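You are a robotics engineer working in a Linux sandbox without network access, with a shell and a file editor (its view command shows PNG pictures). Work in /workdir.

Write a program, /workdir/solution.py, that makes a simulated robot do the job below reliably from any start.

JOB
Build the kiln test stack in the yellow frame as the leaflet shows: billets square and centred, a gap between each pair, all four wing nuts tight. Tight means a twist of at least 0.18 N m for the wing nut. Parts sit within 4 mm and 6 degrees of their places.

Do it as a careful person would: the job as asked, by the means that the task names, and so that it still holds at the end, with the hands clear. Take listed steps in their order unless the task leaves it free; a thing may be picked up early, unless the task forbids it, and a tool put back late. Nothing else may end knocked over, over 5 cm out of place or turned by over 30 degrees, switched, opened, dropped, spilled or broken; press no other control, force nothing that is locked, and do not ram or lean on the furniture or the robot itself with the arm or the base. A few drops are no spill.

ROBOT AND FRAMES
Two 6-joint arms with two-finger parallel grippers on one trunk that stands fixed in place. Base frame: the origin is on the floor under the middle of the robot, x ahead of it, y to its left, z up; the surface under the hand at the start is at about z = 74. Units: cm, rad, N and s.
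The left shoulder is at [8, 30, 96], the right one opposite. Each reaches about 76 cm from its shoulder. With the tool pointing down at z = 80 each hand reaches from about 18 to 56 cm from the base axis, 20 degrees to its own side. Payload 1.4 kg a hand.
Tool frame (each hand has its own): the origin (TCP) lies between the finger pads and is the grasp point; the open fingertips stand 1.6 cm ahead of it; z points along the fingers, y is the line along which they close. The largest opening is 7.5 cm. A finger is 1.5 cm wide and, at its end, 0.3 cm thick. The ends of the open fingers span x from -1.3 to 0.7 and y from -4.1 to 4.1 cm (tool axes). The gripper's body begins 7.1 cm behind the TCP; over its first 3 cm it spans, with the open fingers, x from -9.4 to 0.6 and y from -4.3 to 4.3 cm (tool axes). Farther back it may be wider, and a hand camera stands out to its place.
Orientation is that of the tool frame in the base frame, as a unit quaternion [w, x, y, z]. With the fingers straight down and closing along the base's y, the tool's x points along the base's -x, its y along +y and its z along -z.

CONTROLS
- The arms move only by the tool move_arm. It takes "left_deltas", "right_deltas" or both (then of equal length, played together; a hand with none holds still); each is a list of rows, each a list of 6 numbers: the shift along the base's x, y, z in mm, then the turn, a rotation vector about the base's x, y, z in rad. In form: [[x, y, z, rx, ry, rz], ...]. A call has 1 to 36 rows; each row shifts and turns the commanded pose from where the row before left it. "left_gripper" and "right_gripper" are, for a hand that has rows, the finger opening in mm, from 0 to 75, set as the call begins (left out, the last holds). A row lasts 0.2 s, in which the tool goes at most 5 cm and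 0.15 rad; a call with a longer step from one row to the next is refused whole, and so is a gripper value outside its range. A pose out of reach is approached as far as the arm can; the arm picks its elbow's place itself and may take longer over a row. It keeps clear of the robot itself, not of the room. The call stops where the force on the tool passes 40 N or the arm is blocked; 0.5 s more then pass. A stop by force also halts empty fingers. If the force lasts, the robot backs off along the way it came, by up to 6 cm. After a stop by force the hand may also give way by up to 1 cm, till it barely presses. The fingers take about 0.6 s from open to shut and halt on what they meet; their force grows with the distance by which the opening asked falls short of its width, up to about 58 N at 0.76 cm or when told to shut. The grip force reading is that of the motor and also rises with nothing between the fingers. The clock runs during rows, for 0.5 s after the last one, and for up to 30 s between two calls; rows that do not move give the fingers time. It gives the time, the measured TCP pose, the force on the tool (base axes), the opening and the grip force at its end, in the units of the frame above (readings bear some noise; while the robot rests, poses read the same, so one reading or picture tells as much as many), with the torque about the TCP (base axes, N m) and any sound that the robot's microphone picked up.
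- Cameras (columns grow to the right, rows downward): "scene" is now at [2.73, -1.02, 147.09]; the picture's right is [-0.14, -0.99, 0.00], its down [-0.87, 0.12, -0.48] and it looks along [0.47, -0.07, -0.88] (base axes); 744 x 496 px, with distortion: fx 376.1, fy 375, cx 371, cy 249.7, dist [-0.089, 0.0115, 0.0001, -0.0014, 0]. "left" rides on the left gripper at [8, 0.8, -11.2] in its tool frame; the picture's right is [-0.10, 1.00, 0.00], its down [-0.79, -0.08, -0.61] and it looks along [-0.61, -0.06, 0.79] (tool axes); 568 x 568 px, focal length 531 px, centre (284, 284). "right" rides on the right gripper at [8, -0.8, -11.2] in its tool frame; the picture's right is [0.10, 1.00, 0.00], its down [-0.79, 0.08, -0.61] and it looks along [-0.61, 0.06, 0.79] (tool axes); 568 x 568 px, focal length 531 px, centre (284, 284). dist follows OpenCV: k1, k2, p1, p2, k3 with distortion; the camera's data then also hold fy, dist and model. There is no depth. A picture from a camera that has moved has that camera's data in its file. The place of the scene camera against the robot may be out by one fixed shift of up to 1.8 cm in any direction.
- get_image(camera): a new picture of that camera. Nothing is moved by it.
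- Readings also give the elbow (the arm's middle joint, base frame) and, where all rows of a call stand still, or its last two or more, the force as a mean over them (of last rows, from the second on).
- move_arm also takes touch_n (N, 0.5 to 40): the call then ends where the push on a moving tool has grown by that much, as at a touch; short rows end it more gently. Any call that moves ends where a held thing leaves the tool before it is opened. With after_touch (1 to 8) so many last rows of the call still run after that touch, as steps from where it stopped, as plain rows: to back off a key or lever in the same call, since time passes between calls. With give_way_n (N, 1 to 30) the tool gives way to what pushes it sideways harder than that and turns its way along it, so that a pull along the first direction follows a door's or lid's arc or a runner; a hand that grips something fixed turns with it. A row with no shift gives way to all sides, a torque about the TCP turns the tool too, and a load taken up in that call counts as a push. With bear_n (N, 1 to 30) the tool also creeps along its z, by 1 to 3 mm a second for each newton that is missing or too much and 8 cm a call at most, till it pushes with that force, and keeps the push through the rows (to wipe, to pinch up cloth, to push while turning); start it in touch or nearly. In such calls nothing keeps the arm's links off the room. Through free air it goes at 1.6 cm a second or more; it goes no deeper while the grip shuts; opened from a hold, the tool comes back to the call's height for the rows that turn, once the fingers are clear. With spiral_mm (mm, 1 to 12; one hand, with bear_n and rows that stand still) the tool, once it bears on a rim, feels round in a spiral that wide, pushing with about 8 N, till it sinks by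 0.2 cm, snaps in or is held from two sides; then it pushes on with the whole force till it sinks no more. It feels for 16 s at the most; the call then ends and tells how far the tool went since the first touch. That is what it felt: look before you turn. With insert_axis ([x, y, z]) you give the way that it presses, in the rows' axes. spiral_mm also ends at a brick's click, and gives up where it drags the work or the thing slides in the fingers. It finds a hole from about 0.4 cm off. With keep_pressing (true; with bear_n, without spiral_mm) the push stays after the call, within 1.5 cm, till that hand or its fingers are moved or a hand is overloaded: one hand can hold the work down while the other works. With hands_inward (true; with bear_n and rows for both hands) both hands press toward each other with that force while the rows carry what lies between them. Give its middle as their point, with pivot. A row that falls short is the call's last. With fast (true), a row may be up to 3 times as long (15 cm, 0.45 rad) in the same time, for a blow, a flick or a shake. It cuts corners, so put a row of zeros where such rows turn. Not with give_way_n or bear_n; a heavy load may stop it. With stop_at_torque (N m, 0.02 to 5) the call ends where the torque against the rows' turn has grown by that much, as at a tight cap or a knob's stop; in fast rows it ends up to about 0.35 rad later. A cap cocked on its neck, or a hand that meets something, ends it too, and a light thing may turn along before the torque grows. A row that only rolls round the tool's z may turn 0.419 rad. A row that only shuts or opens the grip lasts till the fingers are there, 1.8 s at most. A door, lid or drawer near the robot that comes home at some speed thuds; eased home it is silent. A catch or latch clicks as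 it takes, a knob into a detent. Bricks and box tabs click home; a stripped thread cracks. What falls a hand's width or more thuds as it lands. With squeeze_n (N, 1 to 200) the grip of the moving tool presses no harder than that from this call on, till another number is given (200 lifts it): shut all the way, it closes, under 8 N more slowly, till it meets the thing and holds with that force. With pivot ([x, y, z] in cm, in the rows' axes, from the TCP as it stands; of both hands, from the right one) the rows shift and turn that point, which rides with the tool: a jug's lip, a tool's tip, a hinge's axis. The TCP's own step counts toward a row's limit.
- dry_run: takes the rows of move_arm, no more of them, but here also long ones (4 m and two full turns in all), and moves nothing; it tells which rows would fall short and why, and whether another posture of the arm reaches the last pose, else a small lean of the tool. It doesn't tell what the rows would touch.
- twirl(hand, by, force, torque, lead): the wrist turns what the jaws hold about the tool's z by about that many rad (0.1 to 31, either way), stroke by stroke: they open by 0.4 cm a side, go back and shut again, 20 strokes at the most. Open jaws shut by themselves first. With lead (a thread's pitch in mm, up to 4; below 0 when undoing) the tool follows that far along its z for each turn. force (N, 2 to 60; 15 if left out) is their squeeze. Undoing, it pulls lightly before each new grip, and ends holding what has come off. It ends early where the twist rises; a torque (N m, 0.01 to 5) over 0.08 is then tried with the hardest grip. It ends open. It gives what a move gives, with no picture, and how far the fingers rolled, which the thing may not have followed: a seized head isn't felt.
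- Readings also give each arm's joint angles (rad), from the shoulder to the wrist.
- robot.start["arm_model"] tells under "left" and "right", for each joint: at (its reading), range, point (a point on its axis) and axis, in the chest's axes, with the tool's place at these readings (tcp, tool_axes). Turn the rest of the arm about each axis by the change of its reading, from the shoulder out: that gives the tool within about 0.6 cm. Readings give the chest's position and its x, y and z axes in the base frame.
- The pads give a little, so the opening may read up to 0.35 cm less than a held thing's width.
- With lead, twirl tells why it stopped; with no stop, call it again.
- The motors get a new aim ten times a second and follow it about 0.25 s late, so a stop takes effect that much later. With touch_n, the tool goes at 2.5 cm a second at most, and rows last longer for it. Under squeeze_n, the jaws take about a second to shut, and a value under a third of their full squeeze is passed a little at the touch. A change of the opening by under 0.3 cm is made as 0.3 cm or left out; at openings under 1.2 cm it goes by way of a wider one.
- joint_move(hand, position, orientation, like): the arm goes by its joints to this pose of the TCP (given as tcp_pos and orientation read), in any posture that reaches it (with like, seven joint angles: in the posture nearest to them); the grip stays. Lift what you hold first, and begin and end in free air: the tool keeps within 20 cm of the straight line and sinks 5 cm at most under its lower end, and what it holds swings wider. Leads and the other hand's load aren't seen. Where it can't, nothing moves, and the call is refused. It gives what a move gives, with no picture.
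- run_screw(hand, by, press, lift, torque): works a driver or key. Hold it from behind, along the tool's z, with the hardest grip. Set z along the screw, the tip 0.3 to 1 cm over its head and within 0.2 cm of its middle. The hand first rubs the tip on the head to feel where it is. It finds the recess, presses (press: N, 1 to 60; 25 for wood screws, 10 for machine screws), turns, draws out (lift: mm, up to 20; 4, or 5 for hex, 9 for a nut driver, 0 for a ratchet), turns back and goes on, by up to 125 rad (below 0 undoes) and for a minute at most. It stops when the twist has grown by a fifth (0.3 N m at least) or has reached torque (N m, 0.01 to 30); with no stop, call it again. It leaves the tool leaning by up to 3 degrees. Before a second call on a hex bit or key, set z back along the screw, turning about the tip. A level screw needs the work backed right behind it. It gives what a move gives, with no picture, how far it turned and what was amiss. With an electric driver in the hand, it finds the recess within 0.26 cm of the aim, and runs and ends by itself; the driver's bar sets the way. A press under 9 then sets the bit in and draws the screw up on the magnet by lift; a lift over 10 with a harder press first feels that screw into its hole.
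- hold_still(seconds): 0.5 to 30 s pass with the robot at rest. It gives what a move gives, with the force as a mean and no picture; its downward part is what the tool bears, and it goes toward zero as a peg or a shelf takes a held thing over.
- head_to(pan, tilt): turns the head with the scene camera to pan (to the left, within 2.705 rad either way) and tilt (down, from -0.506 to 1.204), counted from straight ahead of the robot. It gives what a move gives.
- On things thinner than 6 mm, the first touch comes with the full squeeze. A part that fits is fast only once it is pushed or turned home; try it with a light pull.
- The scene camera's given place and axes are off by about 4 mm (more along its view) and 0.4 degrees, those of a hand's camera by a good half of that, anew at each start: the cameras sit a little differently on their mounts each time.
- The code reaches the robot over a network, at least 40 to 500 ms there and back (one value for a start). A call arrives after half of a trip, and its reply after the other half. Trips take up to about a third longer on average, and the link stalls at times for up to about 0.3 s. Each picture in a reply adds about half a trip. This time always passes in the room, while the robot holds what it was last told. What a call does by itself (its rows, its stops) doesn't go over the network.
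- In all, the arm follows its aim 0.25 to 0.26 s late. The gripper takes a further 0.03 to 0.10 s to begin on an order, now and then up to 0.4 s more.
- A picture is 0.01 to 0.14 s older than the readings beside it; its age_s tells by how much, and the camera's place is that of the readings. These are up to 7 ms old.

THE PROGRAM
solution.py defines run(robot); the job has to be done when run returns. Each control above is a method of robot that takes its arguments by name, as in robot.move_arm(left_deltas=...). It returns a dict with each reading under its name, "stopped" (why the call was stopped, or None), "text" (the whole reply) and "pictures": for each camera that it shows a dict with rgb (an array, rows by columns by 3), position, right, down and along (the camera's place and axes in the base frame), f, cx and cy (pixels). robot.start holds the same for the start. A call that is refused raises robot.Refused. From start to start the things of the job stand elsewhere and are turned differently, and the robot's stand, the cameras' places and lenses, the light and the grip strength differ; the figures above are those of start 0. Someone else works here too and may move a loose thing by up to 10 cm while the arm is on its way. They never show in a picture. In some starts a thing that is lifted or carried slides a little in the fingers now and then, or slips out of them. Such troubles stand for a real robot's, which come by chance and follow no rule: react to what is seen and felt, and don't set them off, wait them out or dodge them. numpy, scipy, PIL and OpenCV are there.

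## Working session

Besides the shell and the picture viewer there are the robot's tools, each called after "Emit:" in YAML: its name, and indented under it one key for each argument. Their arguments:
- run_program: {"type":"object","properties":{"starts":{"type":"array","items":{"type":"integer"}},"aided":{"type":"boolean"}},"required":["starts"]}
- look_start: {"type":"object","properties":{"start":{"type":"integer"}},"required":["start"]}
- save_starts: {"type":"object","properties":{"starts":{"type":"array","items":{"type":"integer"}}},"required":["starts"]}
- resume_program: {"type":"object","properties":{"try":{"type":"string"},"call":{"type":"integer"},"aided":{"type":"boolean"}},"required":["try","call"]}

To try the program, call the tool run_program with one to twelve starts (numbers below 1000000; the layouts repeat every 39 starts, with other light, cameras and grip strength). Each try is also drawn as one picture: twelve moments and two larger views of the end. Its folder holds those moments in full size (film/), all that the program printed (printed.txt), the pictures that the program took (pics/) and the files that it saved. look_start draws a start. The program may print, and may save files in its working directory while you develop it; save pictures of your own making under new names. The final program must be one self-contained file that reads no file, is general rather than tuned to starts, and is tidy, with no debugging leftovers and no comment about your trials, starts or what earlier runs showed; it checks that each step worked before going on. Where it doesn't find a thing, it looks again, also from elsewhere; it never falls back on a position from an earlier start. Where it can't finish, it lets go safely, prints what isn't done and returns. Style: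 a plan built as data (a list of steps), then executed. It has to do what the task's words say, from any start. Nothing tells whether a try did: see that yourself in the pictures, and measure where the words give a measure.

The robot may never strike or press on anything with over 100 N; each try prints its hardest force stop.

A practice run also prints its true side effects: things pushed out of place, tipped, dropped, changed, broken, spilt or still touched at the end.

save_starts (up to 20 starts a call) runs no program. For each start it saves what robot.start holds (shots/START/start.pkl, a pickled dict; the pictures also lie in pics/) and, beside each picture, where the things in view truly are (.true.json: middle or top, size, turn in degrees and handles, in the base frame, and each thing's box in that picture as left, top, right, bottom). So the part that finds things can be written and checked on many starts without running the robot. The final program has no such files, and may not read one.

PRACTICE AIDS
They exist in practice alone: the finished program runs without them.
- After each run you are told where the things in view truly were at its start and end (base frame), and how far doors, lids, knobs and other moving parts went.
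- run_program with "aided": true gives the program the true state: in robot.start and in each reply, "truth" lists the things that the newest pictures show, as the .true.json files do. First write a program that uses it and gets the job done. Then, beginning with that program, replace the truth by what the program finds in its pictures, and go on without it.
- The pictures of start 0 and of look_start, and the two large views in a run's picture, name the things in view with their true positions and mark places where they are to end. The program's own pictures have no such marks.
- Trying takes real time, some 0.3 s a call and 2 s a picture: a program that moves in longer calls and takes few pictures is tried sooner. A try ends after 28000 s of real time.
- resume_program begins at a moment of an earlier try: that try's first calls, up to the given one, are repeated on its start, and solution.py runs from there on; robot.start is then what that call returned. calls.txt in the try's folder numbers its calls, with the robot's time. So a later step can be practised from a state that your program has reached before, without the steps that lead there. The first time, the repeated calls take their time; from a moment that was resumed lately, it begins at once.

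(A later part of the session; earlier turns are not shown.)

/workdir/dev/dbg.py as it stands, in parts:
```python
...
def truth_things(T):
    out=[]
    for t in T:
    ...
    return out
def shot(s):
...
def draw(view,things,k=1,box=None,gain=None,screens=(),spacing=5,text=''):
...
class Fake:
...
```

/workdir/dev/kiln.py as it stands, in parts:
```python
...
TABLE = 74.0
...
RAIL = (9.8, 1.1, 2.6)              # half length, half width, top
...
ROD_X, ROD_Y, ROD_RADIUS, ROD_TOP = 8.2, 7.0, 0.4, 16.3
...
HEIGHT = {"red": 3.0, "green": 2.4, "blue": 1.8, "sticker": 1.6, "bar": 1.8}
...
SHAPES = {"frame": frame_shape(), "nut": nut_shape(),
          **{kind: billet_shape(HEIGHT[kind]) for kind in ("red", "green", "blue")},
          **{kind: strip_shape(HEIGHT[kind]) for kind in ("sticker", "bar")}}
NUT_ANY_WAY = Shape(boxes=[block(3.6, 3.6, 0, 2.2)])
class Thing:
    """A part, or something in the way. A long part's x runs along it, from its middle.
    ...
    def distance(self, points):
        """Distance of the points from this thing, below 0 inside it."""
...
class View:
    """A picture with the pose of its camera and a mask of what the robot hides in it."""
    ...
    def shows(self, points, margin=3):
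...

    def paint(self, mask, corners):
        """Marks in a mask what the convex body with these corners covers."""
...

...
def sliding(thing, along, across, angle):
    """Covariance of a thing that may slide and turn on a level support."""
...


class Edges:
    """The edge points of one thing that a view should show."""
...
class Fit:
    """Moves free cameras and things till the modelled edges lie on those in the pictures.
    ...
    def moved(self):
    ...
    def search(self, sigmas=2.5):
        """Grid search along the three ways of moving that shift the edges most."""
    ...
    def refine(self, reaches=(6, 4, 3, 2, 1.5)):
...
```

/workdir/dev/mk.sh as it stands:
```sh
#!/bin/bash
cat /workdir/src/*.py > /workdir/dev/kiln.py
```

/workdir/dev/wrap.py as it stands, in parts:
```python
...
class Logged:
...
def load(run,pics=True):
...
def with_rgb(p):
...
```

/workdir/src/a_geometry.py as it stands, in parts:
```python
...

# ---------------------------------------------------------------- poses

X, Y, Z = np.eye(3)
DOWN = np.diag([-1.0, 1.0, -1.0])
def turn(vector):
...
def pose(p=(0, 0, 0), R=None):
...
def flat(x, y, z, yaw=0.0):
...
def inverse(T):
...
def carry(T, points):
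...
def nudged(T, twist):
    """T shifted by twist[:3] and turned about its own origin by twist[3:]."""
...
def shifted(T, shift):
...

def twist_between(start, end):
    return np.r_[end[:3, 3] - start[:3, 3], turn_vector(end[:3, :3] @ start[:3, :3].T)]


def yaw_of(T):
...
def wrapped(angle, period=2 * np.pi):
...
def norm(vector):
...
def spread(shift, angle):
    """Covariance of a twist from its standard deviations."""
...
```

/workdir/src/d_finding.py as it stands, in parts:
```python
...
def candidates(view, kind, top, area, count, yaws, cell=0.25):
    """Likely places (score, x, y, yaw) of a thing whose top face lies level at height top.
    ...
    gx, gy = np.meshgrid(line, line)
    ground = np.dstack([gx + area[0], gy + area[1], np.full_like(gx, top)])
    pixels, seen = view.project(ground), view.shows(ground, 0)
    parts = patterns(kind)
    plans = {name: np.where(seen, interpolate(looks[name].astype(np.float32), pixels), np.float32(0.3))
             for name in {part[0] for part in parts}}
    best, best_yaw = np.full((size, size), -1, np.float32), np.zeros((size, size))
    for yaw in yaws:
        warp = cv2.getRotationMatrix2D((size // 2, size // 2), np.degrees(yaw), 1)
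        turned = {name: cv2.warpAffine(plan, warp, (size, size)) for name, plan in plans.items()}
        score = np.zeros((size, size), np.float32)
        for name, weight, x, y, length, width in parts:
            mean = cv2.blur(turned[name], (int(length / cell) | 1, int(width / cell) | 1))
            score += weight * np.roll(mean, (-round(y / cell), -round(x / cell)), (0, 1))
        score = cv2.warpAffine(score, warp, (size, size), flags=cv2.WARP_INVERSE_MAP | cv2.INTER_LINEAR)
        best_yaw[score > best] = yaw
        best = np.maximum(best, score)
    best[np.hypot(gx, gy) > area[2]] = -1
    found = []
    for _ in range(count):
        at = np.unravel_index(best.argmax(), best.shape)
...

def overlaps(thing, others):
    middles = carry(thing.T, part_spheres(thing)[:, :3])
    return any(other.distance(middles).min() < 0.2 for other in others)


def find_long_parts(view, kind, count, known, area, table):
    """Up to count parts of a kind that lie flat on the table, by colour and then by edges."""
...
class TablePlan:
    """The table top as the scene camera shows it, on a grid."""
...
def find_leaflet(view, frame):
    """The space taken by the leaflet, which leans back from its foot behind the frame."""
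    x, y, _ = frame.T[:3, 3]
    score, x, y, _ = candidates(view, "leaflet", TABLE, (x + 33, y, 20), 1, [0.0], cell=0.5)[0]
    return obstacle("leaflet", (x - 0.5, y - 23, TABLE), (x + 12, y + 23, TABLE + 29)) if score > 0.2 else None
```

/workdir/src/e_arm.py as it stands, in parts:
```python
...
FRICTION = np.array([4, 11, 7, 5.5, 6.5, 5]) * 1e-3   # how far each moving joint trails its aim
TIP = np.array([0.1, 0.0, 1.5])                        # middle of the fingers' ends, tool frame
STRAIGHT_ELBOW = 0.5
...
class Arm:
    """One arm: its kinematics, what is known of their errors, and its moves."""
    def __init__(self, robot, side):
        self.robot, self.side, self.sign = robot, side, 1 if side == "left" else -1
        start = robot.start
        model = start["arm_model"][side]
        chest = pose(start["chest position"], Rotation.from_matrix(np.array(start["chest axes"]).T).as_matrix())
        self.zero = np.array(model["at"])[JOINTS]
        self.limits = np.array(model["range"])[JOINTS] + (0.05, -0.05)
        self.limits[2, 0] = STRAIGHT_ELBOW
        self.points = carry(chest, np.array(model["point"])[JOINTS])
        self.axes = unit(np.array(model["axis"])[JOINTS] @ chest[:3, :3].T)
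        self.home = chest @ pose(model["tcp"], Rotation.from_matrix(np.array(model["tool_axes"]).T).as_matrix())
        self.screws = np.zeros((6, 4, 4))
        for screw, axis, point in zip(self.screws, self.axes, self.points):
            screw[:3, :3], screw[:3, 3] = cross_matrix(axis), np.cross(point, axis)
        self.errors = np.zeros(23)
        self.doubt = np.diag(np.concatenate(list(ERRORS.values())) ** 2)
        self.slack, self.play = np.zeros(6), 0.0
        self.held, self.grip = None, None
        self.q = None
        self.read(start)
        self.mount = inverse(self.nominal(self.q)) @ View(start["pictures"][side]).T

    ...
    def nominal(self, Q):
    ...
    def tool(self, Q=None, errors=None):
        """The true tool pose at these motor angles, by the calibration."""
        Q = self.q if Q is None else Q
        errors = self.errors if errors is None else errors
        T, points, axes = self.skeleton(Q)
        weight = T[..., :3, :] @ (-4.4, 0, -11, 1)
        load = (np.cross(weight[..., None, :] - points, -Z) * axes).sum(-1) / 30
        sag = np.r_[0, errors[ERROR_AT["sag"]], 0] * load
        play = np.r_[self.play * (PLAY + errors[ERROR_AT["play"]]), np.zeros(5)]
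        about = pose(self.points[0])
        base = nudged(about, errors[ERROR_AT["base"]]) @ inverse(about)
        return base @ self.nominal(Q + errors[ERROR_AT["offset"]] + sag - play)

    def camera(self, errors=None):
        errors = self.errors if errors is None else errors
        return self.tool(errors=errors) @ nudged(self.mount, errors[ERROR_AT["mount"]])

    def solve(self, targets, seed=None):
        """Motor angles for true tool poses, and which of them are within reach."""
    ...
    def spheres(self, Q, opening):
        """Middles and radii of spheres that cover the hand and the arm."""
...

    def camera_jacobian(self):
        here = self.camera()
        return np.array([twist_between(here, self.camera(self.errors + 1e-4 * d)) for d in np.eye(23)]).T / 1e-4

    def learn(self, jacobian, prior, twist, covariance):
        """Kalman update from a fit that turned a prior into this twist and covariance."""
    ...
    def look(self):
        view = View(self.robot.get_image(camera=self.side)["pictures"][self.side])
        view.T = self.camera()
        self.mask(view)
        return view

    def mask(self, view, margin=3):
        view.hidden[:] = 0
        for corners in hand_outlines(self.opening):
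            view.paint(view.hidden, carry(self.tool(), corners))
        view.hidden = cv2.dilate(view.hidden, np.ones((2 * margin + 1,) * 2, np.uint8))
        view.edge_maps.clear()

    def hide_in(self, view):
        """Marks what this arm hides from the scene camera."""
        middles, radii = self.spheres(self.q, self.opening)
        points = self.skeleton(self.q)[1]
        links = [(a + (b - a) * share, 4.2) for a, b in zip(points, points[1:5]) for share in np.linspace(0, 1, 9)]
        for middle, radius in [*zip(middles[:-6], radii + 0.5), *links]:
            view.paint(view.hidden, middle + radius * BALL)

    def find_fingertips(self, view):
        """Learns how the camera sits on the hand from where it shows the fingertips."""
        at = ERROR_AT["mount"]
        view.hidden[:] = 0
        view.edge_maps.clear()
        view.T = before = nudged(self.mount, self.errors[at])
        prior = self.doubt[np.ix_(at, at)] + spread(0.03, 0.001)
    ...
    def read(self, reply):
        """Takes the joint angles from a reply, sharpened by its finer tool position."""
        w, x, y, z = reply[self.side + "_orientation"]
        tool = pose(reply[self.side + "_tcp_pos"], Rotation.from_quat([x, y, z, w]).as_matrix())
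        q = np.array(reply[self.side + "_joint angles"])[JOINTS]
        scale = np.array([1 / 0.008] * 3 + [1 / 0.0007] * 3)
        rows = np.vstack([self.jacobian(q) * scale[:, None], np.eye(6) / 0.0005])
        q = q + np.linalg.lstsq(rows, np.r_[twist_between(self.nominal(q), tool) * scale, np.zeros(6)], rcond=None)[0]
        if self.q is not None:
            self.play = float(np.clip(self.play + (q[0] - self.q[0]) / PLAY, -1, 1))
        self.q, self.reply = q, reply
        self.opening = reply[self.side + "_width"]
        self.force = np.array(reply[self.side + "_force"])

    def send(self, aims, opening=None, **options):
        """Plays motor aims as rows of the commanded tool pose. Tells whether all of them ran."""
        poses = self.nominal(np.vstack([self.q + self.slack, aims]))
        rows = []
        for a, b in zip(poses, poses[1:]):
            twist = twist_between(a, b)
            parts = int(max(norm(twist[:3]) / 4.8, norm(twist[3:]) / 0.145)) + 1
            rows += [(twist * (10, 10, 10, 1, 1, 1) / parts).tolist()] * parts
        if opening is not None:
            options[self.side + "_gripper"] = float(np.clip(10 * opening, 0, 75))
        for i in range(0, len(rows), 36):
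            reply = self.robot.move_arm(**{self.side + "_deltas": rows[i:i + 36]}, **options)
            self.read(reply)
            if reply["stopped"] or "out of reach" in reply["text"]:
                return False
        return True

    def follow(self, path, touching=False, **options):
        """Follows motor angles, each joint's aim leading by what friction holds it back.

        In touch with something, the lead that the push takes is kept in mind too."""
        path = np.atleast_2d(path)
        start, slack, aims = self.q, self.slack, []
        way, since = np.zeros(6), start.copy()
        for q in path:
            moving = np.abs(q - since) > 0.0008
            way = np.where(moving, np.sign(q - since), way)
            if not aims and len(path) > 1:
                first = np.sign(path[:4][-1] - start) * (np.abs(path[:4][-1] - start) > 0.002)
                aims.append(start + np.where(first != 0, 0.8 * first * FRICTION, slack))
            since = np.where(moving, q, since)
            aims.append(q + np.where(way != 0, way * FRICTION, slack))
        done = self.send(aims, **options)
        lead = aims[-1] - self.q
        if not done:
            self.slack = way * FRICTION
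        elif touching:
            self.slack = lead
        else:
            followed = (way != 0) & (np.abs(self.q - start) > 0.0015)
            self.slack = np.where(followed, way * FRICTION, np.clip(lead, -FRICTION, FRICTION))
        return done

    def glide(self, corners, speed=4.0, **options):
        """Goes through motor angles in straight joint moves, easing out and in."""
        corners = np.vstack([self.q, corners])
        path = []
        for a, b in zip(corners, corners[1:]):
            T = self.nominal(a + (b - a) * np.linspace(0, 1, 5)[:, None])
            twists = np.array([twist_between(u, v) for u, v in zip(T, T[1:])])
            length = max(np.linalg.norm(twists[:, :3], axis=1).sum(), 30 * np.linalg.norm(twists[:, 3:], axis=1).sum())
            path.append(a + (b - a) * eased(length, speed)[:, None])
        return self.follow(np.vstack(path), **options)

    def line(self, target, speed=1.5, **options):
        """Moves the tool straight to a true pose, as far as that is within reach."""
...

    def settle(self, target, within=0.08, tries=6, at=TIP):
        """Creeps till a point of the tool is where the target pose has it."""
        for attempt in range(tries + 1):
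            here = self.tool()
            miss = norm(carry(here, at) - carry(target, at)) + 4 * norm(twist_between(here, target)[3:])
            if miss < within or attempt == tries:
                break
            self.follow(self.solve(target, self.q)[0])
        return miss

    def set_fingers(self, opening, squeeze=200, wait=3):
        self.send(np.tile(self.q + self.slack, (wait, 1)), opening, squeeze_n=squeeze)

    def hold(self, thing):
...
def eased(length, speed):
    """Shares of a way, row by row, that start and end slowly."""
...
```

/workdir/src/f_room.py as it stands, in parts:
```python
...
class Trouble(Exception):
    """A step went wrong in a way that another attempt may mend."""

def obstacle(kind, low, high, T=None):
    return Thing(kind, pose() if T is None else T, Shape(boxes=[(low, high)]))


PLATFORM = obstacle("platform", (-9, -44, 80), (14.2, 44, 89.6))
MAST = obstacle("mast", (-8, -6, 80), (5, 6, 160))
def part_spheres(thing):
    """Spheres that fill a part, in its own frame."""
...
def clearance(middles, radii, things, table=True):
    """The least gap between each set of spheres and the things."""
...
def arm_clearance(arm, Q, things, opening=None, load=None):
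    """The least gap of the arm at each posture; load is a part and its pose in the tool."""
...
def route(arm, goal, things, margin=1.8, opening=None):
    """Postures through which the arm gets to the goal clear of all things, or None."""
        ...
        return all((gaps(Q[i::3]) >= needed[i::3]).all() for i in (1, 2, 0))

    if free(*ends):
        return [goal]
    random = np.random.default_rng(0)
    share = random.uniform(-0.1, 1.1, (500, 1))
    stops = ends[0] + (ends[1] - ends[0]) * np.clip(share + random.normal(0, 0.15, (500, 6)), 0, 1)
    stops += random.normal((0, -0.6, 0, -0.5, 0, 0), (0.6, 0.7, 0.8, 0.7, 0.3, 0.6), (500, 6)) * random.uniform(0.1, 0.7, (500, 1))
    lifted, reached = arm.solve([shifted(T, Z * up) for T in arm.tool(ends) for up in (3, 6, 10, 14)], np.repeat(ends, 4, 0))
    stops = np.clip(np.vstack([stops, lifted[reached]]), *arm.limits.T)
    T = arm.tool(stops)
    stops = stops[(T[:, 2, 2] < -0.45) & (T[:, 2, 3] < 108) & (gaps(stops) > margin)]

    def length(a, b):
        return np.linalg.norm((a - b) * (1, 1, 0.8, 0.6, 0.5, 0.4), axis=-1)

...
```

View /workdir/dev/m.png

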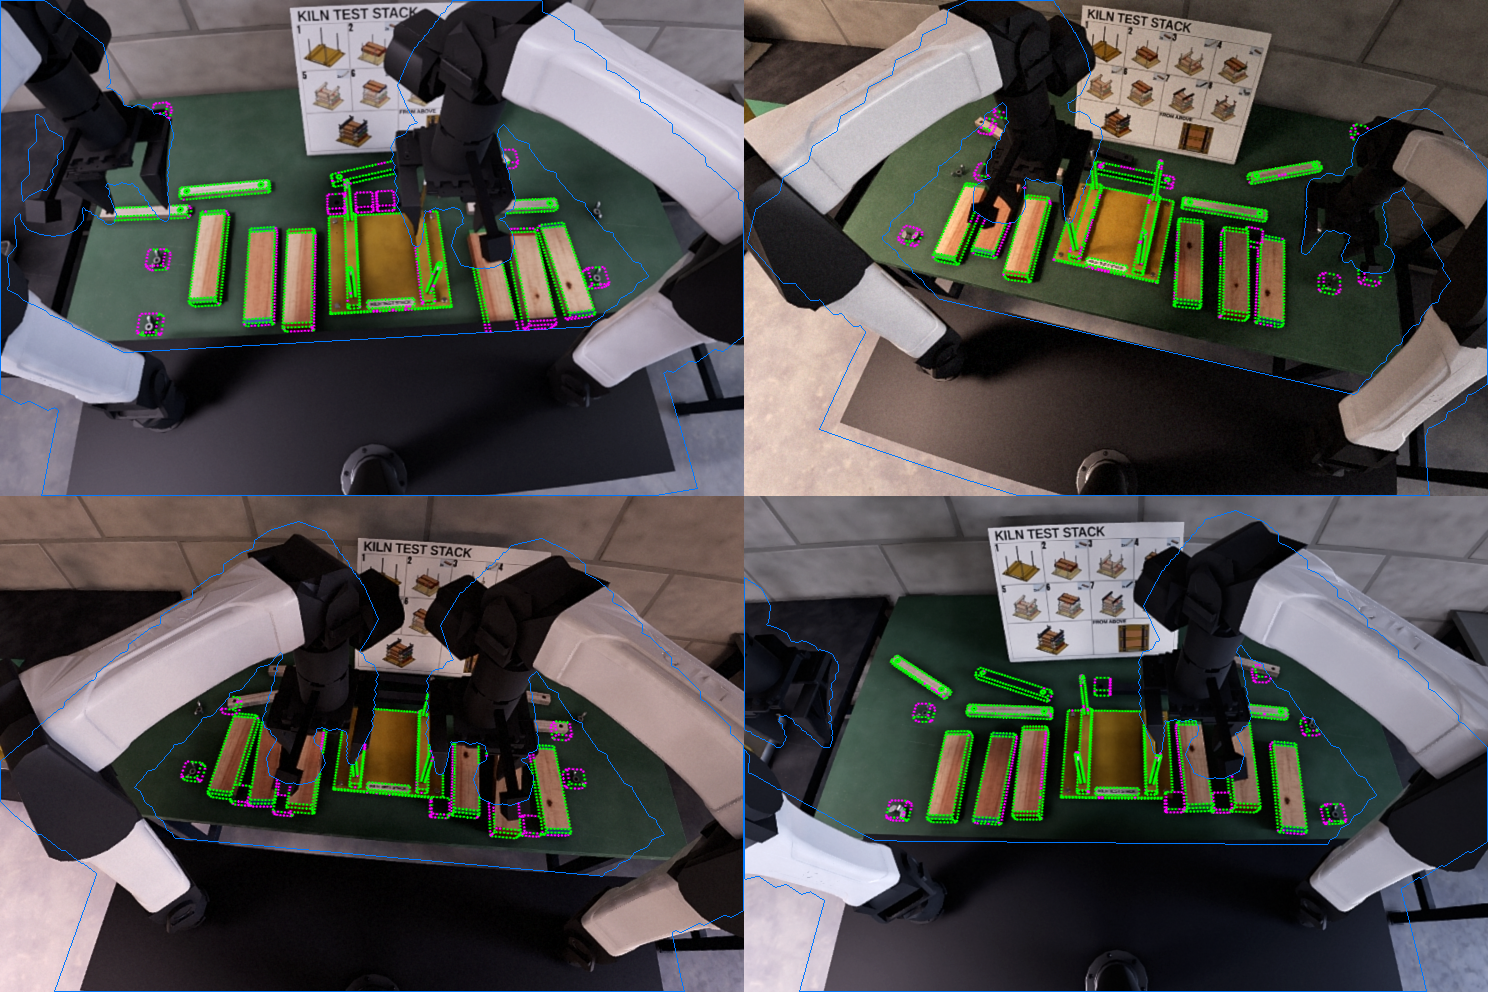

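```bash
cd /workdir; python3 - <<'E'
s=open('src/d_finding.py').read()
s=s.replace('''(x + 33, y, 20), 1, [0.0], cell=0.5)[0]
    return obstacle("leaflet", (x - 0.5, y - 23, TABLE), (x + 12, y + 23, TABLE + 29))''','''(x + 26, y, 15), 1, [0.0], cell=0.5)[0]
    return obstacle("leaflet", (x, y - 22, TABLE), (x + 12, y + 22, TABLE + 29))''')
s=s.replace('''def overlaps(thing, others):
    middles = carry(thing.T, part_spheres(thing)[:, :3])
    return any(other.distance(middles).min() < 0.2 for other in others)''','''def overlaps(thing, others):
    middles = carry(thing.T, part_spheres(thing)[:, :3])
    return any(other.distance(middles).min() < (-0.7 if other.kind == "leaflet" else 0.2) for other in others)''')
open('src/d_finding.py','w').write(s)

s=open('src/e_arm.py').read()
s=s.replace('''        self.held, self.grip = None, None
''','''        self.held, self.grip = None, None
        self.local = pose()
        self.looks = 0
''')
s=s.replace("return base @ self.nominal(Q +","return self.local @ base @ self.nominal(Q +")
s=s.replace('''        view = View(self.robot.get_image(camera=self.side)["pictures"][self.side])
        view.T = self.camera()
        self.mask(view)
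        return view
''','''        view = View(self.robot.get_image(camera=self.side)["pictures"][self.side])
        self.local = pose()
        self.looks += 1
        view.T = self.camera()
        self.mask(view)
        return view

    def fit(self, view, things, free, screens, needed=0.6):
        """Fits the camera and the free things to a view, and learns from it if it fits well."""
        before = [(node, node.T) for node in (view, *free)]
        jacobian = self.camera_jacobian()
        prior = jacobian @ self.doubt @ jacobian.T + spread(0.04, 0.0012)
        fit = Fit([view], things, {view: prior, **free}, screens).search(3).refine()
        support, points = fit.support()
        twist = twist_between(before[0][1], view.T)
        surprise = twist @ np.linalg.solve(prior, twist)
        note("fit", self.side, [t.kind for t in things], support, points, surprise, twist)
        if support < needed or points < 25 or surprise > 80:
            for node, T in before:
                node.T = T
            return False
        self.local = pose()
        self.learn(jacobian, prior * max(1, surprise / 15), twist, fit.covariance[:6, :6])
        self.local = view.T @ inverse(self.camera())
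        return True
''')
s=s.replace('''            self.slack = np.where(followed, way * FRICTION, np.clip(lead, -FRICTION, FRICTION))''','''            lead = np.clip(lead, -1.4 * FRICTION, 1.4 * FRICTION)
            self.slack = np.where(followed, (lead + way * FRICTION) / 2, np.clip(lead, -FRICTION, FRICTION))''')
s=s.replace('''        corners = np.vstack([self.q, corners])
''','''        corners = np.vstack([self.q, corners])
        self.local = pose()
''')
a=s.index('    def settle('); b=s.index('    def set_fingers')
s=s[:a]+'''    def settle(self, target, within=0.08, points=(TIP,), depth=1.0, tries=6):
        """Creeps till some points of the tool are where the target pose has them.

        The joints move in small jerks, so only those that are worth it are moved."""
        weights = np.array([1, 1, depth])
        for attempt in range(tries + 1):
            here, J = self.tool(), self.jacobian(self.q)
            offsets = (carry(target, points) - carry(here, points)) * weights
            tilt = twist_between(here, target)[3:]
            miss = max(np.linalg.norm(offsets, axis=1).max(), 3 * norm(tilt))
            if miss < within or attempt == tries:
                break
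            levers = carry(here, points) - here[:3, 3]
            rows = np.vstack([((J[:3].T + np.cross(J[3:].T, lever)) * weights).T for lever in levers] + [3 * J[3:]])
            error = np.r_[offsets.ravel(), 3 * tilt]
            steps = [np.linalg.lstsq(np.vstack([rows * chosen, np.eye(6)]), np.r_[error, np.zeros(6)], rcond=None)[0] for chosen in JOINT_SETS]
            costs = [norm(error - rows @ step) ** 2 + norm(rows * chosen * JERK) ** 2 for step, chosen in zip(steps, JOINT_SETS)]
            self.follow(self.q + steps[int(np.argmin(costs))])
        note("settle", attempt, miss)
        return miss

'''+s[b:]
s=s.replace('''    def set_fingers(self, opening, squeeze=200, wait=3):
        self.send(np.tile(self.q + self.slack, (wait, 1)), opening, squeeze_n=squeeze)
''','''    def set_fingers(self, opening, squeeze=200):
        self.send([self.q + self.slack], opening, squeeze_n=squeeze)
''')
s=s.replace('''TIP = np''','''JERK = 0.0015                                          # how far off its aim a moved joint sticks
JOINT_SETS = np.array(list(itertools.product((0, 1), repeat=6)))[1:]
PARKED = np.array([-1.5, 0.08, 1.75, 1.32, 1.57, 0.0])
TIP = np''')
s=s.replace('''        self.force = np.array(reply[self.side + "_force"])
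''','''        self.force = np.array(reply[self.side + "_force"])
        if self.held:
            self.held.T = self.tool() @ self.grip
''')
open('src/e_arm.py','w').write(s)

s=open('src/a_geometry.py').read()
s=s.replace('''def twist_between(''','''def raised(T, height):
    return shifted(T, Z * height)


def twist_between(''')
s=s.replace('''# ---------------------------------------------------------------- poses
''','''

def note(*values):  # DEV
    pass  # DEV


# ---------------------------------------------------------------- poses
''').replace('Rotation\n\n\n\n','Rotation\n\n\n')
open('src/a_geometry.py','w').write(s)
E
cat > src/g_scene.py <<'E'
# ---------------------------------------------------------------- the room

COUNTS = {"red": 2, "green": 2, "blue": 2, "sticker": 4, "bar": 2}


class Room:
    """What is known of the things, kept up to date from the cameras. The frame is the datum."""

    def __init__(self, robot):
        self.robot = robot
        self.arms = [Arm(robot, side) for side in ("left", "right")]
        self.frame = self.leaflet = self.table = None
        self.parts = []
        self.scene_error = np.zeros(6)
        self.head = robot.start["head pan, tilt"]

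    def things(self, *but):
        known = [self.frame, self.leaflet, PLATFORM, MAST, *self.parts]
        return [thing for thing in known if thing and thing not in but]

    def loose(self, kind):
        return [part for part in self.parts if part.kind == kind and not part.placed]

    # ---- moving among the things

    def go(self, arm, goal, opening=None):
        """Takes an arm to a posture by a free way, with the other one parked."""
        for other in self.arms:
            if other is not arm:
                self.park(other)
        self.travel(arm, goal, opening)

    def travel(self, arm, goal, opening=None):
        widest = max(arm.opening, opening or 0)
        for margin in (1.8, 0.9, 0.4):
            way = route(arm, goal, self.things(arm.held), margin, widest)
            if way:
                return check(arm.glide(way, opening=opening), "the arm was stopped on its way")
        raise Trouble("no free way for the arm")

    def park(self, arm):
        if np.abs(arm.q - PARKED).max() > 0.1:
            self.travel(arm, PARKED)

    # ---- the scene camera

    def scene(self):
        """A view from the head, its pose put right by the frame."""
        view = View(self.robot.get_image(camera="scene")["pictures"]["scene"])
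        given = view.T
        view.T = nudged(given, self.scene_error)
        for arm in self.arms:
            arm.hide_in(view)
        view.paint(view.hidden, np.array(list(itertools.product(*np.linspace(*PLATFORM.shape.boxes[0], 9).T[:2], [89.6]))))
        if self.frame:
            frame, free = self.frame, {view: spread(0.3, 0.004)}
        else:
            _, x, y, yaw = candidates(view, "frame", TABLE + 1, (42, 0, 40), 1, np.arange(-0.8, 0.81, 0.1))[0]
            frame = Thing("frame", flat(x, y, TABLE, yaw))
            free = {frame: sliding(frame, 1.5, 1.5, 0.08), view: spread((0, 0, 0.8), 0.007)}
        fit = Fit([view], [frame], free, self.parts, spacing=3).search().refine()
        note("scene", fit.support())
        if fit.support()[0] > 0.5:
            self.frame, self.scene_error = frame, twist_between(given, view.T)
        else:
            view.T = nudged(given, self.scene_error)
        return view

    def survey(self):
        """Finds all loose parts anew, turning the head where some don't show."""
        for arm in self.arms:
            self.park(arm)
        self.parts = [part for part in self.parts if part.placed]
        pan, tilt = self.head
        spots = []
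        for turned in (0, 0.45, -0.45):
            if turned:
                self.robot.head_to(pan=pan + turned, tilt=tilt)
            view = self.scene()
            if self.frame:
                spots += self.search_view(view)
                if len(self.parts) >= sum(COUNTS.values()) and len(self.nuts_at(spots)) + len(self.parts) >= sum(COUNTS.values()) + 4:
                    break
        if turned:
            self.robot.head_to(pan=pan, tilt=tilt)
        check(self.frame, "the frame isn't in sight")
        self.parts += self.nuts_at(spots)
        note("survey", [(p.kind, p.T[:2, 3].round(1), round(np.degrees(yaw_of(p.T)))) for p in self.parts if not p.placed])

    def search_view(self, view):
        self.leaflet = self.leaflet or find_leaflet(view, self.frame)
        self.table = self.table or TablePlan(view, self.things())
        area = (*self.frame.T[:2, 3] + (10, 0), 70)
        for kind, count in COUNTS.items():
            missing = count - sum(part.kind == kind for part in self.parts)
            if missing:
                self.parts += find_long_parts(view, kind, missing, self.things(PLATFORM, MAST), area, self.table)
        return TablePlan(view, self.things(PLATFORM, MAST)).spots()

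    def nuts_at(self, spots):
        nuts = []
        wanted = 4 - sum(part.kind == "nut" for part in self.parts)
        for score, place in sorted(spots, key=lambda spot: -spot[0]):
            apart = all(thing.distance(place) > 0.6 for thing in self.things() + nuts)
            if score > 1.3 and apart and len(nuts) < wanted:
                nuts.append(Thing("nut", flat(*place[:2], TABLE), NUT_ANY_WAY))
        return nuts

    # ---- the hand cameras

    def calibrate(self, arm, count=6):
        """Looks at the frame from the postures that tell most about the arm's errors."""
        random = np.random.default_rng(1)
        tools = []
        for yaw, pitch, roll, z, dx, dy in random.uniform((-0.6, -0.2, -0.3, 97, -4, -4), (1.9, 0.55, 0.3, 101, 4, 4), (300, 6)):
            R = turn(-Z * arm.sign * yaw) @ turn(-Y * pitch) @ turn(X * roll) @ DOWN
            eye, sight = R @ arm.mount[:3, 3], R @ (-0.42, 0, 0.9)
            aim = self.frame.T[:3, 3] + (dx, dy, 4)
            tools.append(pose(aim + sight * (z + eye[2] - aim[2]) / sight[2] - eye, R))
        Q, reached = arm.solve(tools)
        Q = Q[reached & (arm_clearance(arm, Q, self.things()) > 2.9) & (arm.tool(Q)[:, 0, 3] > 20)][:40]
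        jacobians = [arm.camera_jacobian(q) for q in Q]
        good = 0
        for _ in range(2 * count):
            gains = [np.linalg.slogdet(J @ arm.doubt @ J.T + spread(0.08, 0.003))[1] for J in jacobians]
            best = int(np.argmax(gains - 0.8 * np.linalg.norm(Q - arm.q, axis=1) - 9 * (np.abs(Q - arm.q).max(1) < 0.1)))
            self.go(arm, Q[best], (4.0, 7.5, 1.5)[good % 3])
            view = arm.look()
            if arm.looks <= 3:
                arm.find_fingertips(view)
            good += arm.fit(view, [self.frame], {}, self.parts)
            if good == count:
                return
        raise Trouble("the %s hand's camera doesn't make out the frame" % arm.side)

    def look(self, arm):
        """A view from the hand, its pose put right by the frame where that shows."""
        view = arm.look()
        if len(Edges(view, self.frame, self.parts).points) > 80:
            arm.fit(view, [self.frame], {}, self.parts)
        if arm.held:
            arm.held.T = arm.tool() @ arm.grip
        return view

    def find_again(self, arm, part):
        """Measures a part that rests on a level support. Tells whether it is about where it was."""
        view = self.look(arm)
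        found = arm.fit(view, [part], {part: sliding(part, 0.8, 0.5, 0.04)}, self.things(), 0.55)
        note("found", part.kind, found, part.T[:3, 3], np.degrees(yaw_of(part.T)), view=view, things=[self.frame, part])
        return found

    def see_held(self, arm):
        """Measures how the held part sits in the fingers."""
        view, part = self.look(arm), arm.held
        expected = part.T
        axes = np.kron(np.eye(2), expected[:3, :3])
        for shift, angle in ((0.3, 0.04), (1.0, 0.2)):
            part.T = expected
            prior = axes @ spread((shift, 0.06, 0.6 * shift), (0.02, angle, 0.015)) @ axes.T
            fit = Fit([view], [part], {part: prior}, self.things(), spacing=6).search(3).refine()
            note("held", part.kind, fit.support(), axes.T @ twist_between(expected, part.T), view=view, things=[self.frame, part])
            if fit.support()[0] > 0.6:
                return arm.hold(part)
        part.T = expected
        raise Trouble("the %s doesn't show in the fingers" % part.kind)


E
python3 - <<'E'
s=open('/workdir/src/e_arm.py').read()
s=s.replace('''    def camera(self, errors=None):
        errors = self.errors if errors is None else errors
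        return self.tool(errors=errors) @''','''    def camera(self, q=None, errors=None):
        errors = self.errors if errors is None else errors
        return self.tool(q, errors) @''')
s=s.replace('''    def camera_jacobian(self):
        here = self.camera()
        return np.array([twist_between(here, self.camera(self.errors + 1e-4 * d))''','''    def camera_jacobian(self, q=None):
        here = self.camera(q)
        return np.array([twist_between(here, self.camera(q, self.errors + 1e-4 * d))''')
open('/workdir/src/e_arm.py','w').write(s)
s=open('/workdir/src/f_room.py').read()
s=s.replace('''def obstacle(''','''def check(condition, complaint):
    if not condition:
        raise Trouble(complaint)


def obstacle(''',1)
s=s.replace("shifted(T, Z * up)","raised(T, up)")
open('/workdir/src/f_room.py','w').write(s)
s=open('/workdir/src/a_geometry.py').read()
s=s.replace("def note(*values):","def note(*values, **more):")
open('/workdir/src/a_geometry.py','w').write(s)
E
cat > src/h_parts.py <<'E'
# ---------------------------------------------------------------- billets, stickers and bars

HOVER = 4.5
HALF_TURN = flat(0, 0, 0, np.pi)


def is_strip(part):
    return part.kind in ("sticker", "bar")


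def width_of(part):
    return 2 * part.shape.boxes[0, 1, 1]


def grips_of(part):
    """Tool poses in a part's frame with the hand facing along its x, and what each costs."""
    grips, costs = [], []
    for pitch, back, lift in itertools.product((-0.15, 0, 0.15, 0.3, 0.42, 0.54, 0.66),
                                               (-3, -1.5, 0, 1.2, 2.2, 3.3, 4.4, 5.5, 7, 8.6), (0.3, 0.8)):
        low = -HEIGHT[part.kind] / 2 + lift + (0 if is_strip(part) else 0.1 * HEIGHT[part.kind])
        R = turn(-Y * pitch) @ DOWN
        grips.append(pose((-back - 0.8 * np.sin(pitch), 0, low + TIP[2] * np.cos(pitch) + 0.6 * abs(np.sin(pitch))), R))
        blind_end = is_strip(part) and back + 6 * pitch < 2.5
        costs.append(0.06 * back ** 2 + 3 * (pitch - 0.2) ** 2 + 2.5 * (lift - 0.3) + 2 * blind_end)
    return np.array(grips), np.array(costs)


def tightness(arm, Q):
    """A cost for postures near the ends of the joints' ranges."""
    room = np.minimum(Q - arm.limits[:, 0], arm.limits[:, 1] - Q)
    return (10 * np.maximum(0.2 - room, 0)).sum(-1)


def access(room, arm, part, tools, rise, openings):
    """For tool poses at a part: the cost of coming down to each from above, and the best opening."""
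    heights = np.linspace(0, rise, max(3, int(rise / 2.5) + 1))
    Q, reached = arm.solve([[raised(T, height) for height in heights] for T in tools])
    reached = reached.all(1)
    costs = np.full((len(openings), len(tools)), np.inf)
    if reached.any():
        for i, opening in enumerate(openings):
            middles, radii = arm.spheres(Q[reached], opening)
            gap = clearance(middles, radii, room.things(part), table=False).min(1)
            cost = tightness(arm, Q[reached]).max(1) + 4 * np.maximum(0.5 - gap, 0) + 0.5 * i
            costs[i, reached] = np.where(gap > -0.05, cost, np.inf)
    return costs.min(0), np.array(openings)[costs.argmin(0)]


def pick_options(room, arm, part):
    """For each grip its cost at the part, the opening, and the way round that the part is taken."""
    grips, _ = grips_of(part)
    openings = width_of(part) + np.array([1.7, 1.1, 0.7])
    options = [access(room, arm, part, part.T @ way @ grips, HOVER, openings) for way in (pose(), HALF_TURN)]
    costs, openings = np.array(options).swapaxes(0, 1)
    way = costs.argmin(0)
    return costs.min(0), openings[way, np.arange(len(grips))], way


def entry_height(room, part, goal):
    """How far above its goal a part is clear of the rods, or of what lies on the table."""
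    if room.frame.distance(goal[:3, 3]) > 8 or goal[2, 3] < TABLE + RAIL[2]:
        return HOVER
    return TABLE + ROD_TOP + HEIGHT[part.kind] / 2 - goal[2, 3] + 1.2


def place_options(room, arm, part, goal, grips):
    rise = entry_height(room, part, goal)
    costs = np.array([access(room, arm, part, goal @ way @ grips, rise, [width_of(part) + 0.8])[0] for way in (pose(), HALF_TURN)])
    return costs.min(0), costs.argmin(0)


class Move:
    """How one arm takes a part and lays it down at a goal."""

    def __init__(self, cost, arm, part, grip, opening, goal):
        self.cost, self.arm, self.part, self.grip, self.opening, self.goal = cost, arm, part, grip, opening, goal


def plan_move(room, part, goal, picks, reach=5.6):
    """The best move of a part to a goal, or None; reach is how far from its middle it may be held."""
    grips, grip_costs = grips_of(part)
    moves = []
    for arm, (costs, openings, ways) in picks.items():
        usable = np.flatnonzero(np.isfinite(costs) & (np.abs(grips[:, 0, 3]) < reach + 0.6))
        if len(usable):
            place_costs, place_ways = place_options(room, arm, part, goal, grips[usable])
            total = (costs + grip_costs)[usable] + place_costs + 0.5 * (np.abs(arm.q - PARKED).max() < 0.1)
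            i, best = total.argmin(), usable[total.argmin()]
            flip = HALF_TURN if ways[best] else pose()
            end = goal @ HALF_TURN if ways[best] != place_ways[i] else goal
            moves.append(Move(total[i], arm, part, flip @ grips[best], openings[best], end))
    return min((move for move in moves if np.isfinite(move.cost)), key=lambda move: move.cost, default=None)


def all_picks(room, part):
    return {arm: pick_options(room, arm, part) for arm in room.arms}


def pick(room, move):
    arm, part = move.arm, move.part
    room.go(arm, arm.solve(raised(part.T @ move.grip, HOVER))[0], move.opening)
    check(room.find_again(arm, part), "the %s isn't where it was" % part.kind)
    tool = part.T @ move.grip
    arm.line(raised(tool, HEIGHT[part.kind] + 0.3))
    arm.settle(raised(tool, HEIGHT[part.kind] + 0.3), 0.3 * (move.opening - width_of(part)), depth=0.3, tries=3)
    arm.line(tool)
    check(arm.tool()[2, 3] < tool[2, 3] + 0.7, "the fingers met something")
    arm.settle(tool, 0.17, tries=2)
    arm.set_fingers(0)
    note("closed", arm.opening, arm.force)
    check(abs(arm.opening - width_of(part)) < 0.5, "the fingers missed the %s" % part.kind)
    part.placed = False
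    arm.hold(part)
    check(arm.line(raised(arm.tool(), HOVER - 1)), "the %s didn't come up" % part.kind)
    room.see_held(arm)


def tool_for(arm, goal):
    return goal @ inverse(arm.grip)


def ends_of(arm):
    """The holes of the held part, or like points on a billet, in the tool frame."""
    return carry(arm.grip, [(end * ROD_X, 0, -HEIGHT[arm.held.kind] / 2) for end in (-1, 1)])


def let_go(room, arm, rise):
    part, arm.held = arm.held, None
    arm.set_fingers(width_of(part) + 0.9)
    arm.line(raised(arm.tool(), rise), 2.5)


def lay_down(room, arm, goal, within):
    part = arm.held
    rise = entry_height(room, part, goal)
    Q, reached = arm.solve(raised(tool_for(arm, goal), rise))
    check(reached, "the place is out of reach with this grip")
    room.go(arm, Q)
    room.see_held(arm)
    check(arm.line(raised(tool_for(arm, goal), 1.2), 2), "the %s met something" % part.kind)
    room.see_held(arm)
    arm.settle(raised(tool_for(arm, goal), 0.5), within, ends_of(arm), depth=0.3)
    arm.line(raised(tool_for(arm, goal), -0.05))
    note("down", twist_between(goal, part.T), arm.force)
    let_go(room, arm, min(rise, 6))
    part.T = goal


def dipped(arm, q, depth):
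    """The posture that is lower by a turn of the shoulder alone."""
    return q - np.eye(6)[1] * depth / arm.jacobian(q)[2, 1]


def thread_on(room, arm, goal):
    """Lowers a sticker or bar over its two rods."""
    part = arm.held
    rise = entry_height(room, part, goal)
    entry = raised(goal, rise - 1.2)
    Q, reached = arm.solve(raised(tool_for(arm, goal), rise))
    check(reached, "the rods are out of reach with this grip")
    room.go(arm, Q)
    for attempt in range(5):
        for _ in range(3):
            room.see_held(arm)
            above = arm.tool(dipped(arm, arm.solve(tool_for(arm, entry), arm.q)[0], -0.55))
            before = arm.q
            arm.settle(above, 0.07, ends_of(arm), depth=0.25)
            if np.abs(arm.q - before).max() < 0.01:
                break
        depth = part.T[2, 3] - entry[2, 3] + 0.8
        arm.follow([dipped(arm, arm.q, depth * share) for share in eased(depth, 0.3)], touching=True)
        note("dipped", twist_between(entry, part.T), arm.force)
        room.see_held(arm)
        heights = carry(arm.tool(), ends_of(arm))[:, 2] - TABLE - ROD_TOP
        note("heights", heights, twist_between(entry, part.T))
        if heights.max() < -0.2:
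            break
        arm.line(raised(arm.tool(), 0.7 - heights.min()))
    else:
        raise Trouble("the %s's holes don't find the rods" % part.kind)
    arm.line(raised(tool_for(arm, goal), 0.1), 1.5)
    note("down", twist_between(goal, part.T), arm.force)
    check(part.T[2, 3] < goal[2, 3] + 1.0, "the %s sticks on the rods" % part.kind)
    let_go(room, arm, min(rise, 6))
    part.T = goal


def misplacement(part, goal):
    return norm(part.T[:3, 3] - goal[:3, 3]), abs(wrapped(yaw_of(part.T) - yaw_of(goal), np.pi))


def stack_part(room, kind, goal):
    """Brings a part of this kind to its place in the stack."""
    for _ in range(8):
        parts = room.loose(kind)
        check(parts, "no loose %s is in sight" % kind)
        picks = {part: all_picks(room, part) for part in parts}
        moves = [move for part in parts if (move := plan_move(room, part, goal, picks[part]))]
        if not moves:
            bring_nearer(room, picks, goal)
            continue
        move = min(moves, key=lambda move: move.cost)
        note("move", kind, move.arm.side, move.cost, move.part.T[:2, 3], move.grip[:3, 3], np.arccos(-move.grip[2, 2]), move.opening)
        pick(room, move)
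        if is_strip(move.part):
            thread_on(room, move.arm, move.goal)
        else:
            lay_down(room, move.arm, move.goal, 0.1)
        check(room.find_again(move.arm, move.part), "the %s isn't where it was laid" % kind)
        shift, angle = misplacement(move.part, goal)
        note("placed", kind, shift, np.degrees(angle))
        if shift < 0.27 and angle < 0.04:
            move.part.placed = True
            return
    raise Trouble("the %s can't be brought to its place" % kind)


def bring_nearer(room, picks, goal):
    raise Trouble("out of reach")


E
cat > src/z_plan.py <<'E'
# ---------------------------------------------------------------- the plan

BILLET_X = 3.7


def make_plan():
    """The leaflet's steps: what to put where, in the frame's own axes."""
    plan, level = [], RAIL[2]
    for kind in ("red", "sticker", "green", "sticker", "blue", "bar"):
        z = level + HEIGHT[kind] / 2
        for side in (1, -1):
            if kind in ("sticker", "bar"):
                plan.append((stack_part, kind, flat(0, side * ROD_Y, z)))
            else:
                plan.append((stack_part, kind, flat(side * BILLET_X, 0, z, np.pi / 2)))
        level += HEIGHT[kind]
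    return plan
E
bash dev/mk.sh; cd dev; cat > p7.py <<'E'
from dbg import *
FR=pickle.load(open('FR.pkl','rb'))
def room_of(s):
    S,tr=shot(s); r=Room(Fake(S)); r.frame=Thing('frame',flat(round((FR[s][0]-3)/5)*5+3,round(FR[s][1]/5)*5,74)); x,y=r.frame.T[:2,3]
    r.leaflet=obstacle('leaflet',(x+27,y-25,74),(x+39,y+22,103))
    r.parts=truth_things(tr)+[Thing('nut',flat(*t['centre'][:2],74),NUT_ANY_WAY) for t in tr if t['name']=='wing nut']
    for a in r.arms: a.q=PARKED.copy()
    return r
if __name__=='__main__':
  for s in eval(sys.argv[1]):
    r=room_of(s); o=''; t0=time.time()
    for f,kind,T in make_plan():
        goal=r.frame.T@T; parts=r.loose(kind); picks={p:all_picks(r,p) for p in parts}
        ms=[m for p in parts if (m:=plan_move(r,p,goal,picks[p]))]
        if ms:
            m=min(ms,key=lambda m:m.cost); p=m.part
            o+=' %s%s%.0f/%.0f/%.0f'%(kind[0],m.arm.side[0].upper(),abs(m.grip[0,3]),np.degrees(np.arccos(-m.grip[2,2])),m.cost)
        else:
            c={p:min(v[0].min() for v in picks[p].values()) for p in parts}; p=min(c,key=c.get)
            g,_=grips_of(p); pc=min((place_options(r,a,p,goal,g)[0]+_).min() for a in r.arms)
            o+=' %s-%s%s'%(kind[0],'RELAY' if np.isfinite(c[p]) else 'DRAG','' if np.isfinite(pc) else '-NOPLACE')
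        p.T=goal; p.placed=True
    print(s,r.frame.T[:2,3].astype(int),'%.0fs'%(time.time()-t0),o,flush=True)
E
python3 p7.py 'range(0,8)'
```

```text
0 [ 38 -10] 11s  rR2/24/1 rR2/24/1 sL1/17/1 sR1/17/1 gR2/24/1 gL2/24/1 sL0/31/1 s-DRAG bR1/9/1 bL0/17/1 bR0/24/1 b-DRAG
1 [ 38 -15] 11s  rR2/24/1 rR2/24/1 sR1/17/1 sR1/17/1 gR2/24/1 gL2/24/1 sL0/24/1 s-DRAG bR0/9/1 bR0/9/1 bR0/24/1 bR0/38/1
2 [43 10] 11s  rL2/24/1 rR2/24/1 sL1/17/1 sR1/17/1 gL2/24/1 gL2/24/1 s-DRAG s-DRAG bL0/17/1 bR0/24/1 b-DRAG b-DRAG
3 [48 -5] 11s  rR0/38/1 rR2/24/1 sR3/31/2 s-RELAY gR0/38/1 gL2/24/1 s-DRAG s-DRAG bR0/38/1 bL2/24/1 b-DRAG b-DRAGTraceback (most recent call last):
  File "/workdir/dev/p7.py", line 19, in <module>
    c={p:min(v[0].min() for v in picks[p].values()) for p in parts}; p=min(c,key=c.get)
                                                                       ~~~^^^^^^^^^^^^^
ValueError: min() iterable argument is empty
```

```bash
cd /workdir; cat > dev/runner.py <<'E'
"""dev only: runs the plan with notes and checkpoints"""
import pickle,os,sys,time,traceback
import numpy as np, cv2
import kiln as K
from wrap import Logged
from dbg import draw
def fmt(v):
    if isinstance(v,(float,np.floating)): return '%.2f'%v
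    if isinstance(v,np.ndarray):
        if v.shape==(6,): return '['+' '.join('%.2f'%x for x in v[:3])+' | '+' '.join('%.1f'%np.degrees(x) for x in v[3:])+']'
        return '['+' '.join('%.2f'%x for x in v.ravel())+']'
    if isinstance(v,(list,tuple)): return '('+' '.join(fmt(x) for x in v)+')'
    return str(v)
class P(pickle.Pickler):
    def persistent_id(s,o):
        if isinstance(o,Logged): return 'robot'
        if o is K.PLATFORM: return 'PLATFORM'
        if o is K.MAST: return 'MAST'
        if isinstance(o,K.Shape):
            for k,v in K.SHAPES.items():
                if v is o: return 'shape:'+k
            if o is K.NUT_ANY_WAY: return 'NUT_ANY_WAY'
def restore(path,robot):
    class U(pickle.Unpickler):
        def persistent_load(s,i): return robot if i=='robot' else K.SHAPES[i[6:]] if i.startswith('shape:') else getattr(K,i)
    return U(open(path,'rb')).load()
def setup(robot):
    robot=Logged(robot); f=open('notes.txt','w'); os.makedirs('ov',exist_ok=True); cnt=[0]
    def note(*v,view=None,things=(),**k):
        s='%d '%robot.n+' '.join(fmt(x) for x in v)
        if view is not None:
            cnt[0]+=1; cv2.imwrite('ov/%03d.jpg'%cnt[0],draw(view,[t for t in things if t],text=f'{cnt[0]} #{robot.n} {v[0]}')); s+=f' <{cnt[0]}>'
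        print(s,file=f,flush=True)
    K.note=note
    return robot
def checkpoint(room,name):
    P(open(f'ck_{name}.pkl','wb')).dump(room); K.note('CHECKPOINT',name,'call',room.robot.n,'t',max(a.reply.get('time',0) for a in room.arms))
def resume(robot,run,name):
    import glob
    return restore(glob.glob(f'/workdir/runs/{run}*')[0]+f'/ck_{name}.pkl',robot)
E
cat > solution.py <<'E'
import sys; sys.path.insert(0,'/workdir/dev')
import kiln as K, runner as R, traceback
def run(robot):
    robot=R.setup(robot)
    room=K.Room(robot)
    try:
        room.survey()
        for arm in room.arms: room.calibrate(arm)
        R.checkpoint(room,'cal')
        for i,(f,kind,T) in enumerate(K.make_plan()):
            f(room,kind,room.frame.T@T)
            R.checkpoint(room,i)
    except Exception:
        print(traceback.format_exc()[-600:])
E
```

```text
(no output)
```

Emit:
run_program:
  starts: [39]

```text
start 39: the program ran to its end; ended at 9 s after 3 calls; force stops 0; side effects: none; picture: runs/011_start39/film.png
truly, at the start (base frame, cm): red-ended billet middle [32.0, 7.5, 75.5], turned 10.0 degrees; red-ended billet middle [34.4, -36.1, 75.5], turned 1.0 degrees; drilled sticker middle [48.9, 15.4, 74.8], turned -2.0 degrees; drilled sticker middle [51.6, -31.9, 74.8], turned -158.0 degrees; green-ended billet middle [31.9, -26.4, 75.2], turned -2.0 degrees; green-ended billet middle [33.9, 25.5, 75.2], turned 12.0 degrees; drilled sticker middle [65.3, 19.7, 74.8], turned -108.0 degrees; drilled sticker middle [61.2, -32.6, 74.8], turned -2.0 degrees; blue-ended billet middle [35.0, 16.1, 74.9], turned 0.0 degrees; blue-ended billet middle [37.5, -46.1, 74.9], turned 3.0 degrees; clamp bar middle [53.5, -10.7, 74.9], turned 3.0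 degrees; clamp bar middle [60.6, -4.3, 74.9], turned -3.0 degrees; wing nut middle [27.3, 35.6, 74.8], turned -12.0 degrees; wing nut middle [52.9, 36.2, 74.8], turned -112.0 degrees; wing nut middle [24.2, -54.9, 74.8], turned 59.0 degrees; wing nut middle [38.5, -52.4, 75.1], turned -8.0 degrees
truly, at the end (base frame, cm): red-ended billet middle [32.0, 7.5, 75.5], turned 10.0 degrees; red-ended billet middle [34.4, -36.1, 75.5], turned 1.0 degrees; drilled sticker middle [48.9, 15.4, 74.8], turned -2.0 degrees; drilled sticker middle [51.6, -31.9, 74.8], turned -158.0 degrees; green-ended billet middle [31.9, -26.4, 75.2], turned -2.0 degrees; green-ended billet middle [33.9, 25.5, 75.2], turned 12.0 degrees; drilled sticker middle [65.3, 19.7, 74.8], turned -108.0 degrees; drilled sticker middle [61.2, -32.6, 74.8], turned -2.0 degrees; blue-ended billet middle [35.0, 16.1, 74.9], turned 0.0 degrees; blue-ended billet middle [37.5, -46.1, 74.9], turned 3.0 degrees; clamp bar middle [53.5, -10.7, 74.9], turned 3.0 degrees; clamp bar middle [60.6, -4.3, 74.9], turned -3.0 degrees; wing nut middle [27.3, 35.6, 74.8], turned -12.0 degrees; wing nut middle [52.9, 36.2, 74.8], turned -112.0 degrees; wing nut middle [24.2, -54.9, 74.8], turned 59.0 degrees; wing nut middle [38.5, -52.4, 75.1], turned -8.0 degrees
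    result = _quantile(arr,
                       quantiles=q,
    ...<2 lines>...
                       out=out,
                       weights=wgt)
    previous = arr[previous_indexes]
               ~~~^^^^^^^^^^^^^^^^^^
IndexError: index 0 is out of bounds for axis 0 with size 0
```

```bash
cd /workdir; sed -i 's/TablePlan(view, self.things())/TablePlan(view, self.things(PLATFORM, MAST))/' src/g_scene.py; bash dev/mk.sh
cat >> dev/wrap.py <<'E'
class End(Exception): pass
class Replay(Logged):
    """feeds a run's replies back, from a call on"""
    def __init__(s,run,n=0):
        s.start,s.L=load(run); s.n=n; s.Refused=KeyError
    def __getattr__(s,name):
        if name.startswith('__'): raise AttributeError(name)
        def call(**k):
            if s.n>=len(s.L): raise End(f'end of log at {name}')
            n,nm,kk,r,t=s.L[s.n]
            if nm!=name: raise End(f'diverged at {n}: {name} for {nm}')
            s.n+=1; r=dict(r)
            if r.get('pictures'): r['pictures']={c:with_rgb(p) for c,p in r['pictures'].items()}
            return r
        return call
E
cd dev; cat > p8.py <<'E'
import kiln as K, runner as R
from wrap import *
rb=Replay('011'); K.note=lambda *v,**k:print(' '.join(R.fmt(x) for x in v))
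room=K.Room(rb)
try:
    room.survey(); room.calibrate(room.arms[0])
except End as e: print(e)
E
python3 p8.py
```

```text
scene (0.91 508)
survey ((red [33.10 7.00] 9) (red [35.20 -36.80] 1) (green [32.70 -27.00] -2) (green [35.00 25.10] 12) (blue [38.30 -46.80] 2) (blue [36.10 15.60] 0) (sticker [50.00 14.90] 88) (sticker [62.10 -33.30] 87) (sticker [66.50 19.10] 162) (sticker [52.50 -32.60] 112) (bar [61.60 -4.90] 87) (bar [54.50 -11.40] 93) (nut [54.20 35.70] 0) (nut [28.30 35.00] 0) (nut [39.20 -52.80] 0) (nut [24.80 -55.20] 0))
end of log at move_arm
```

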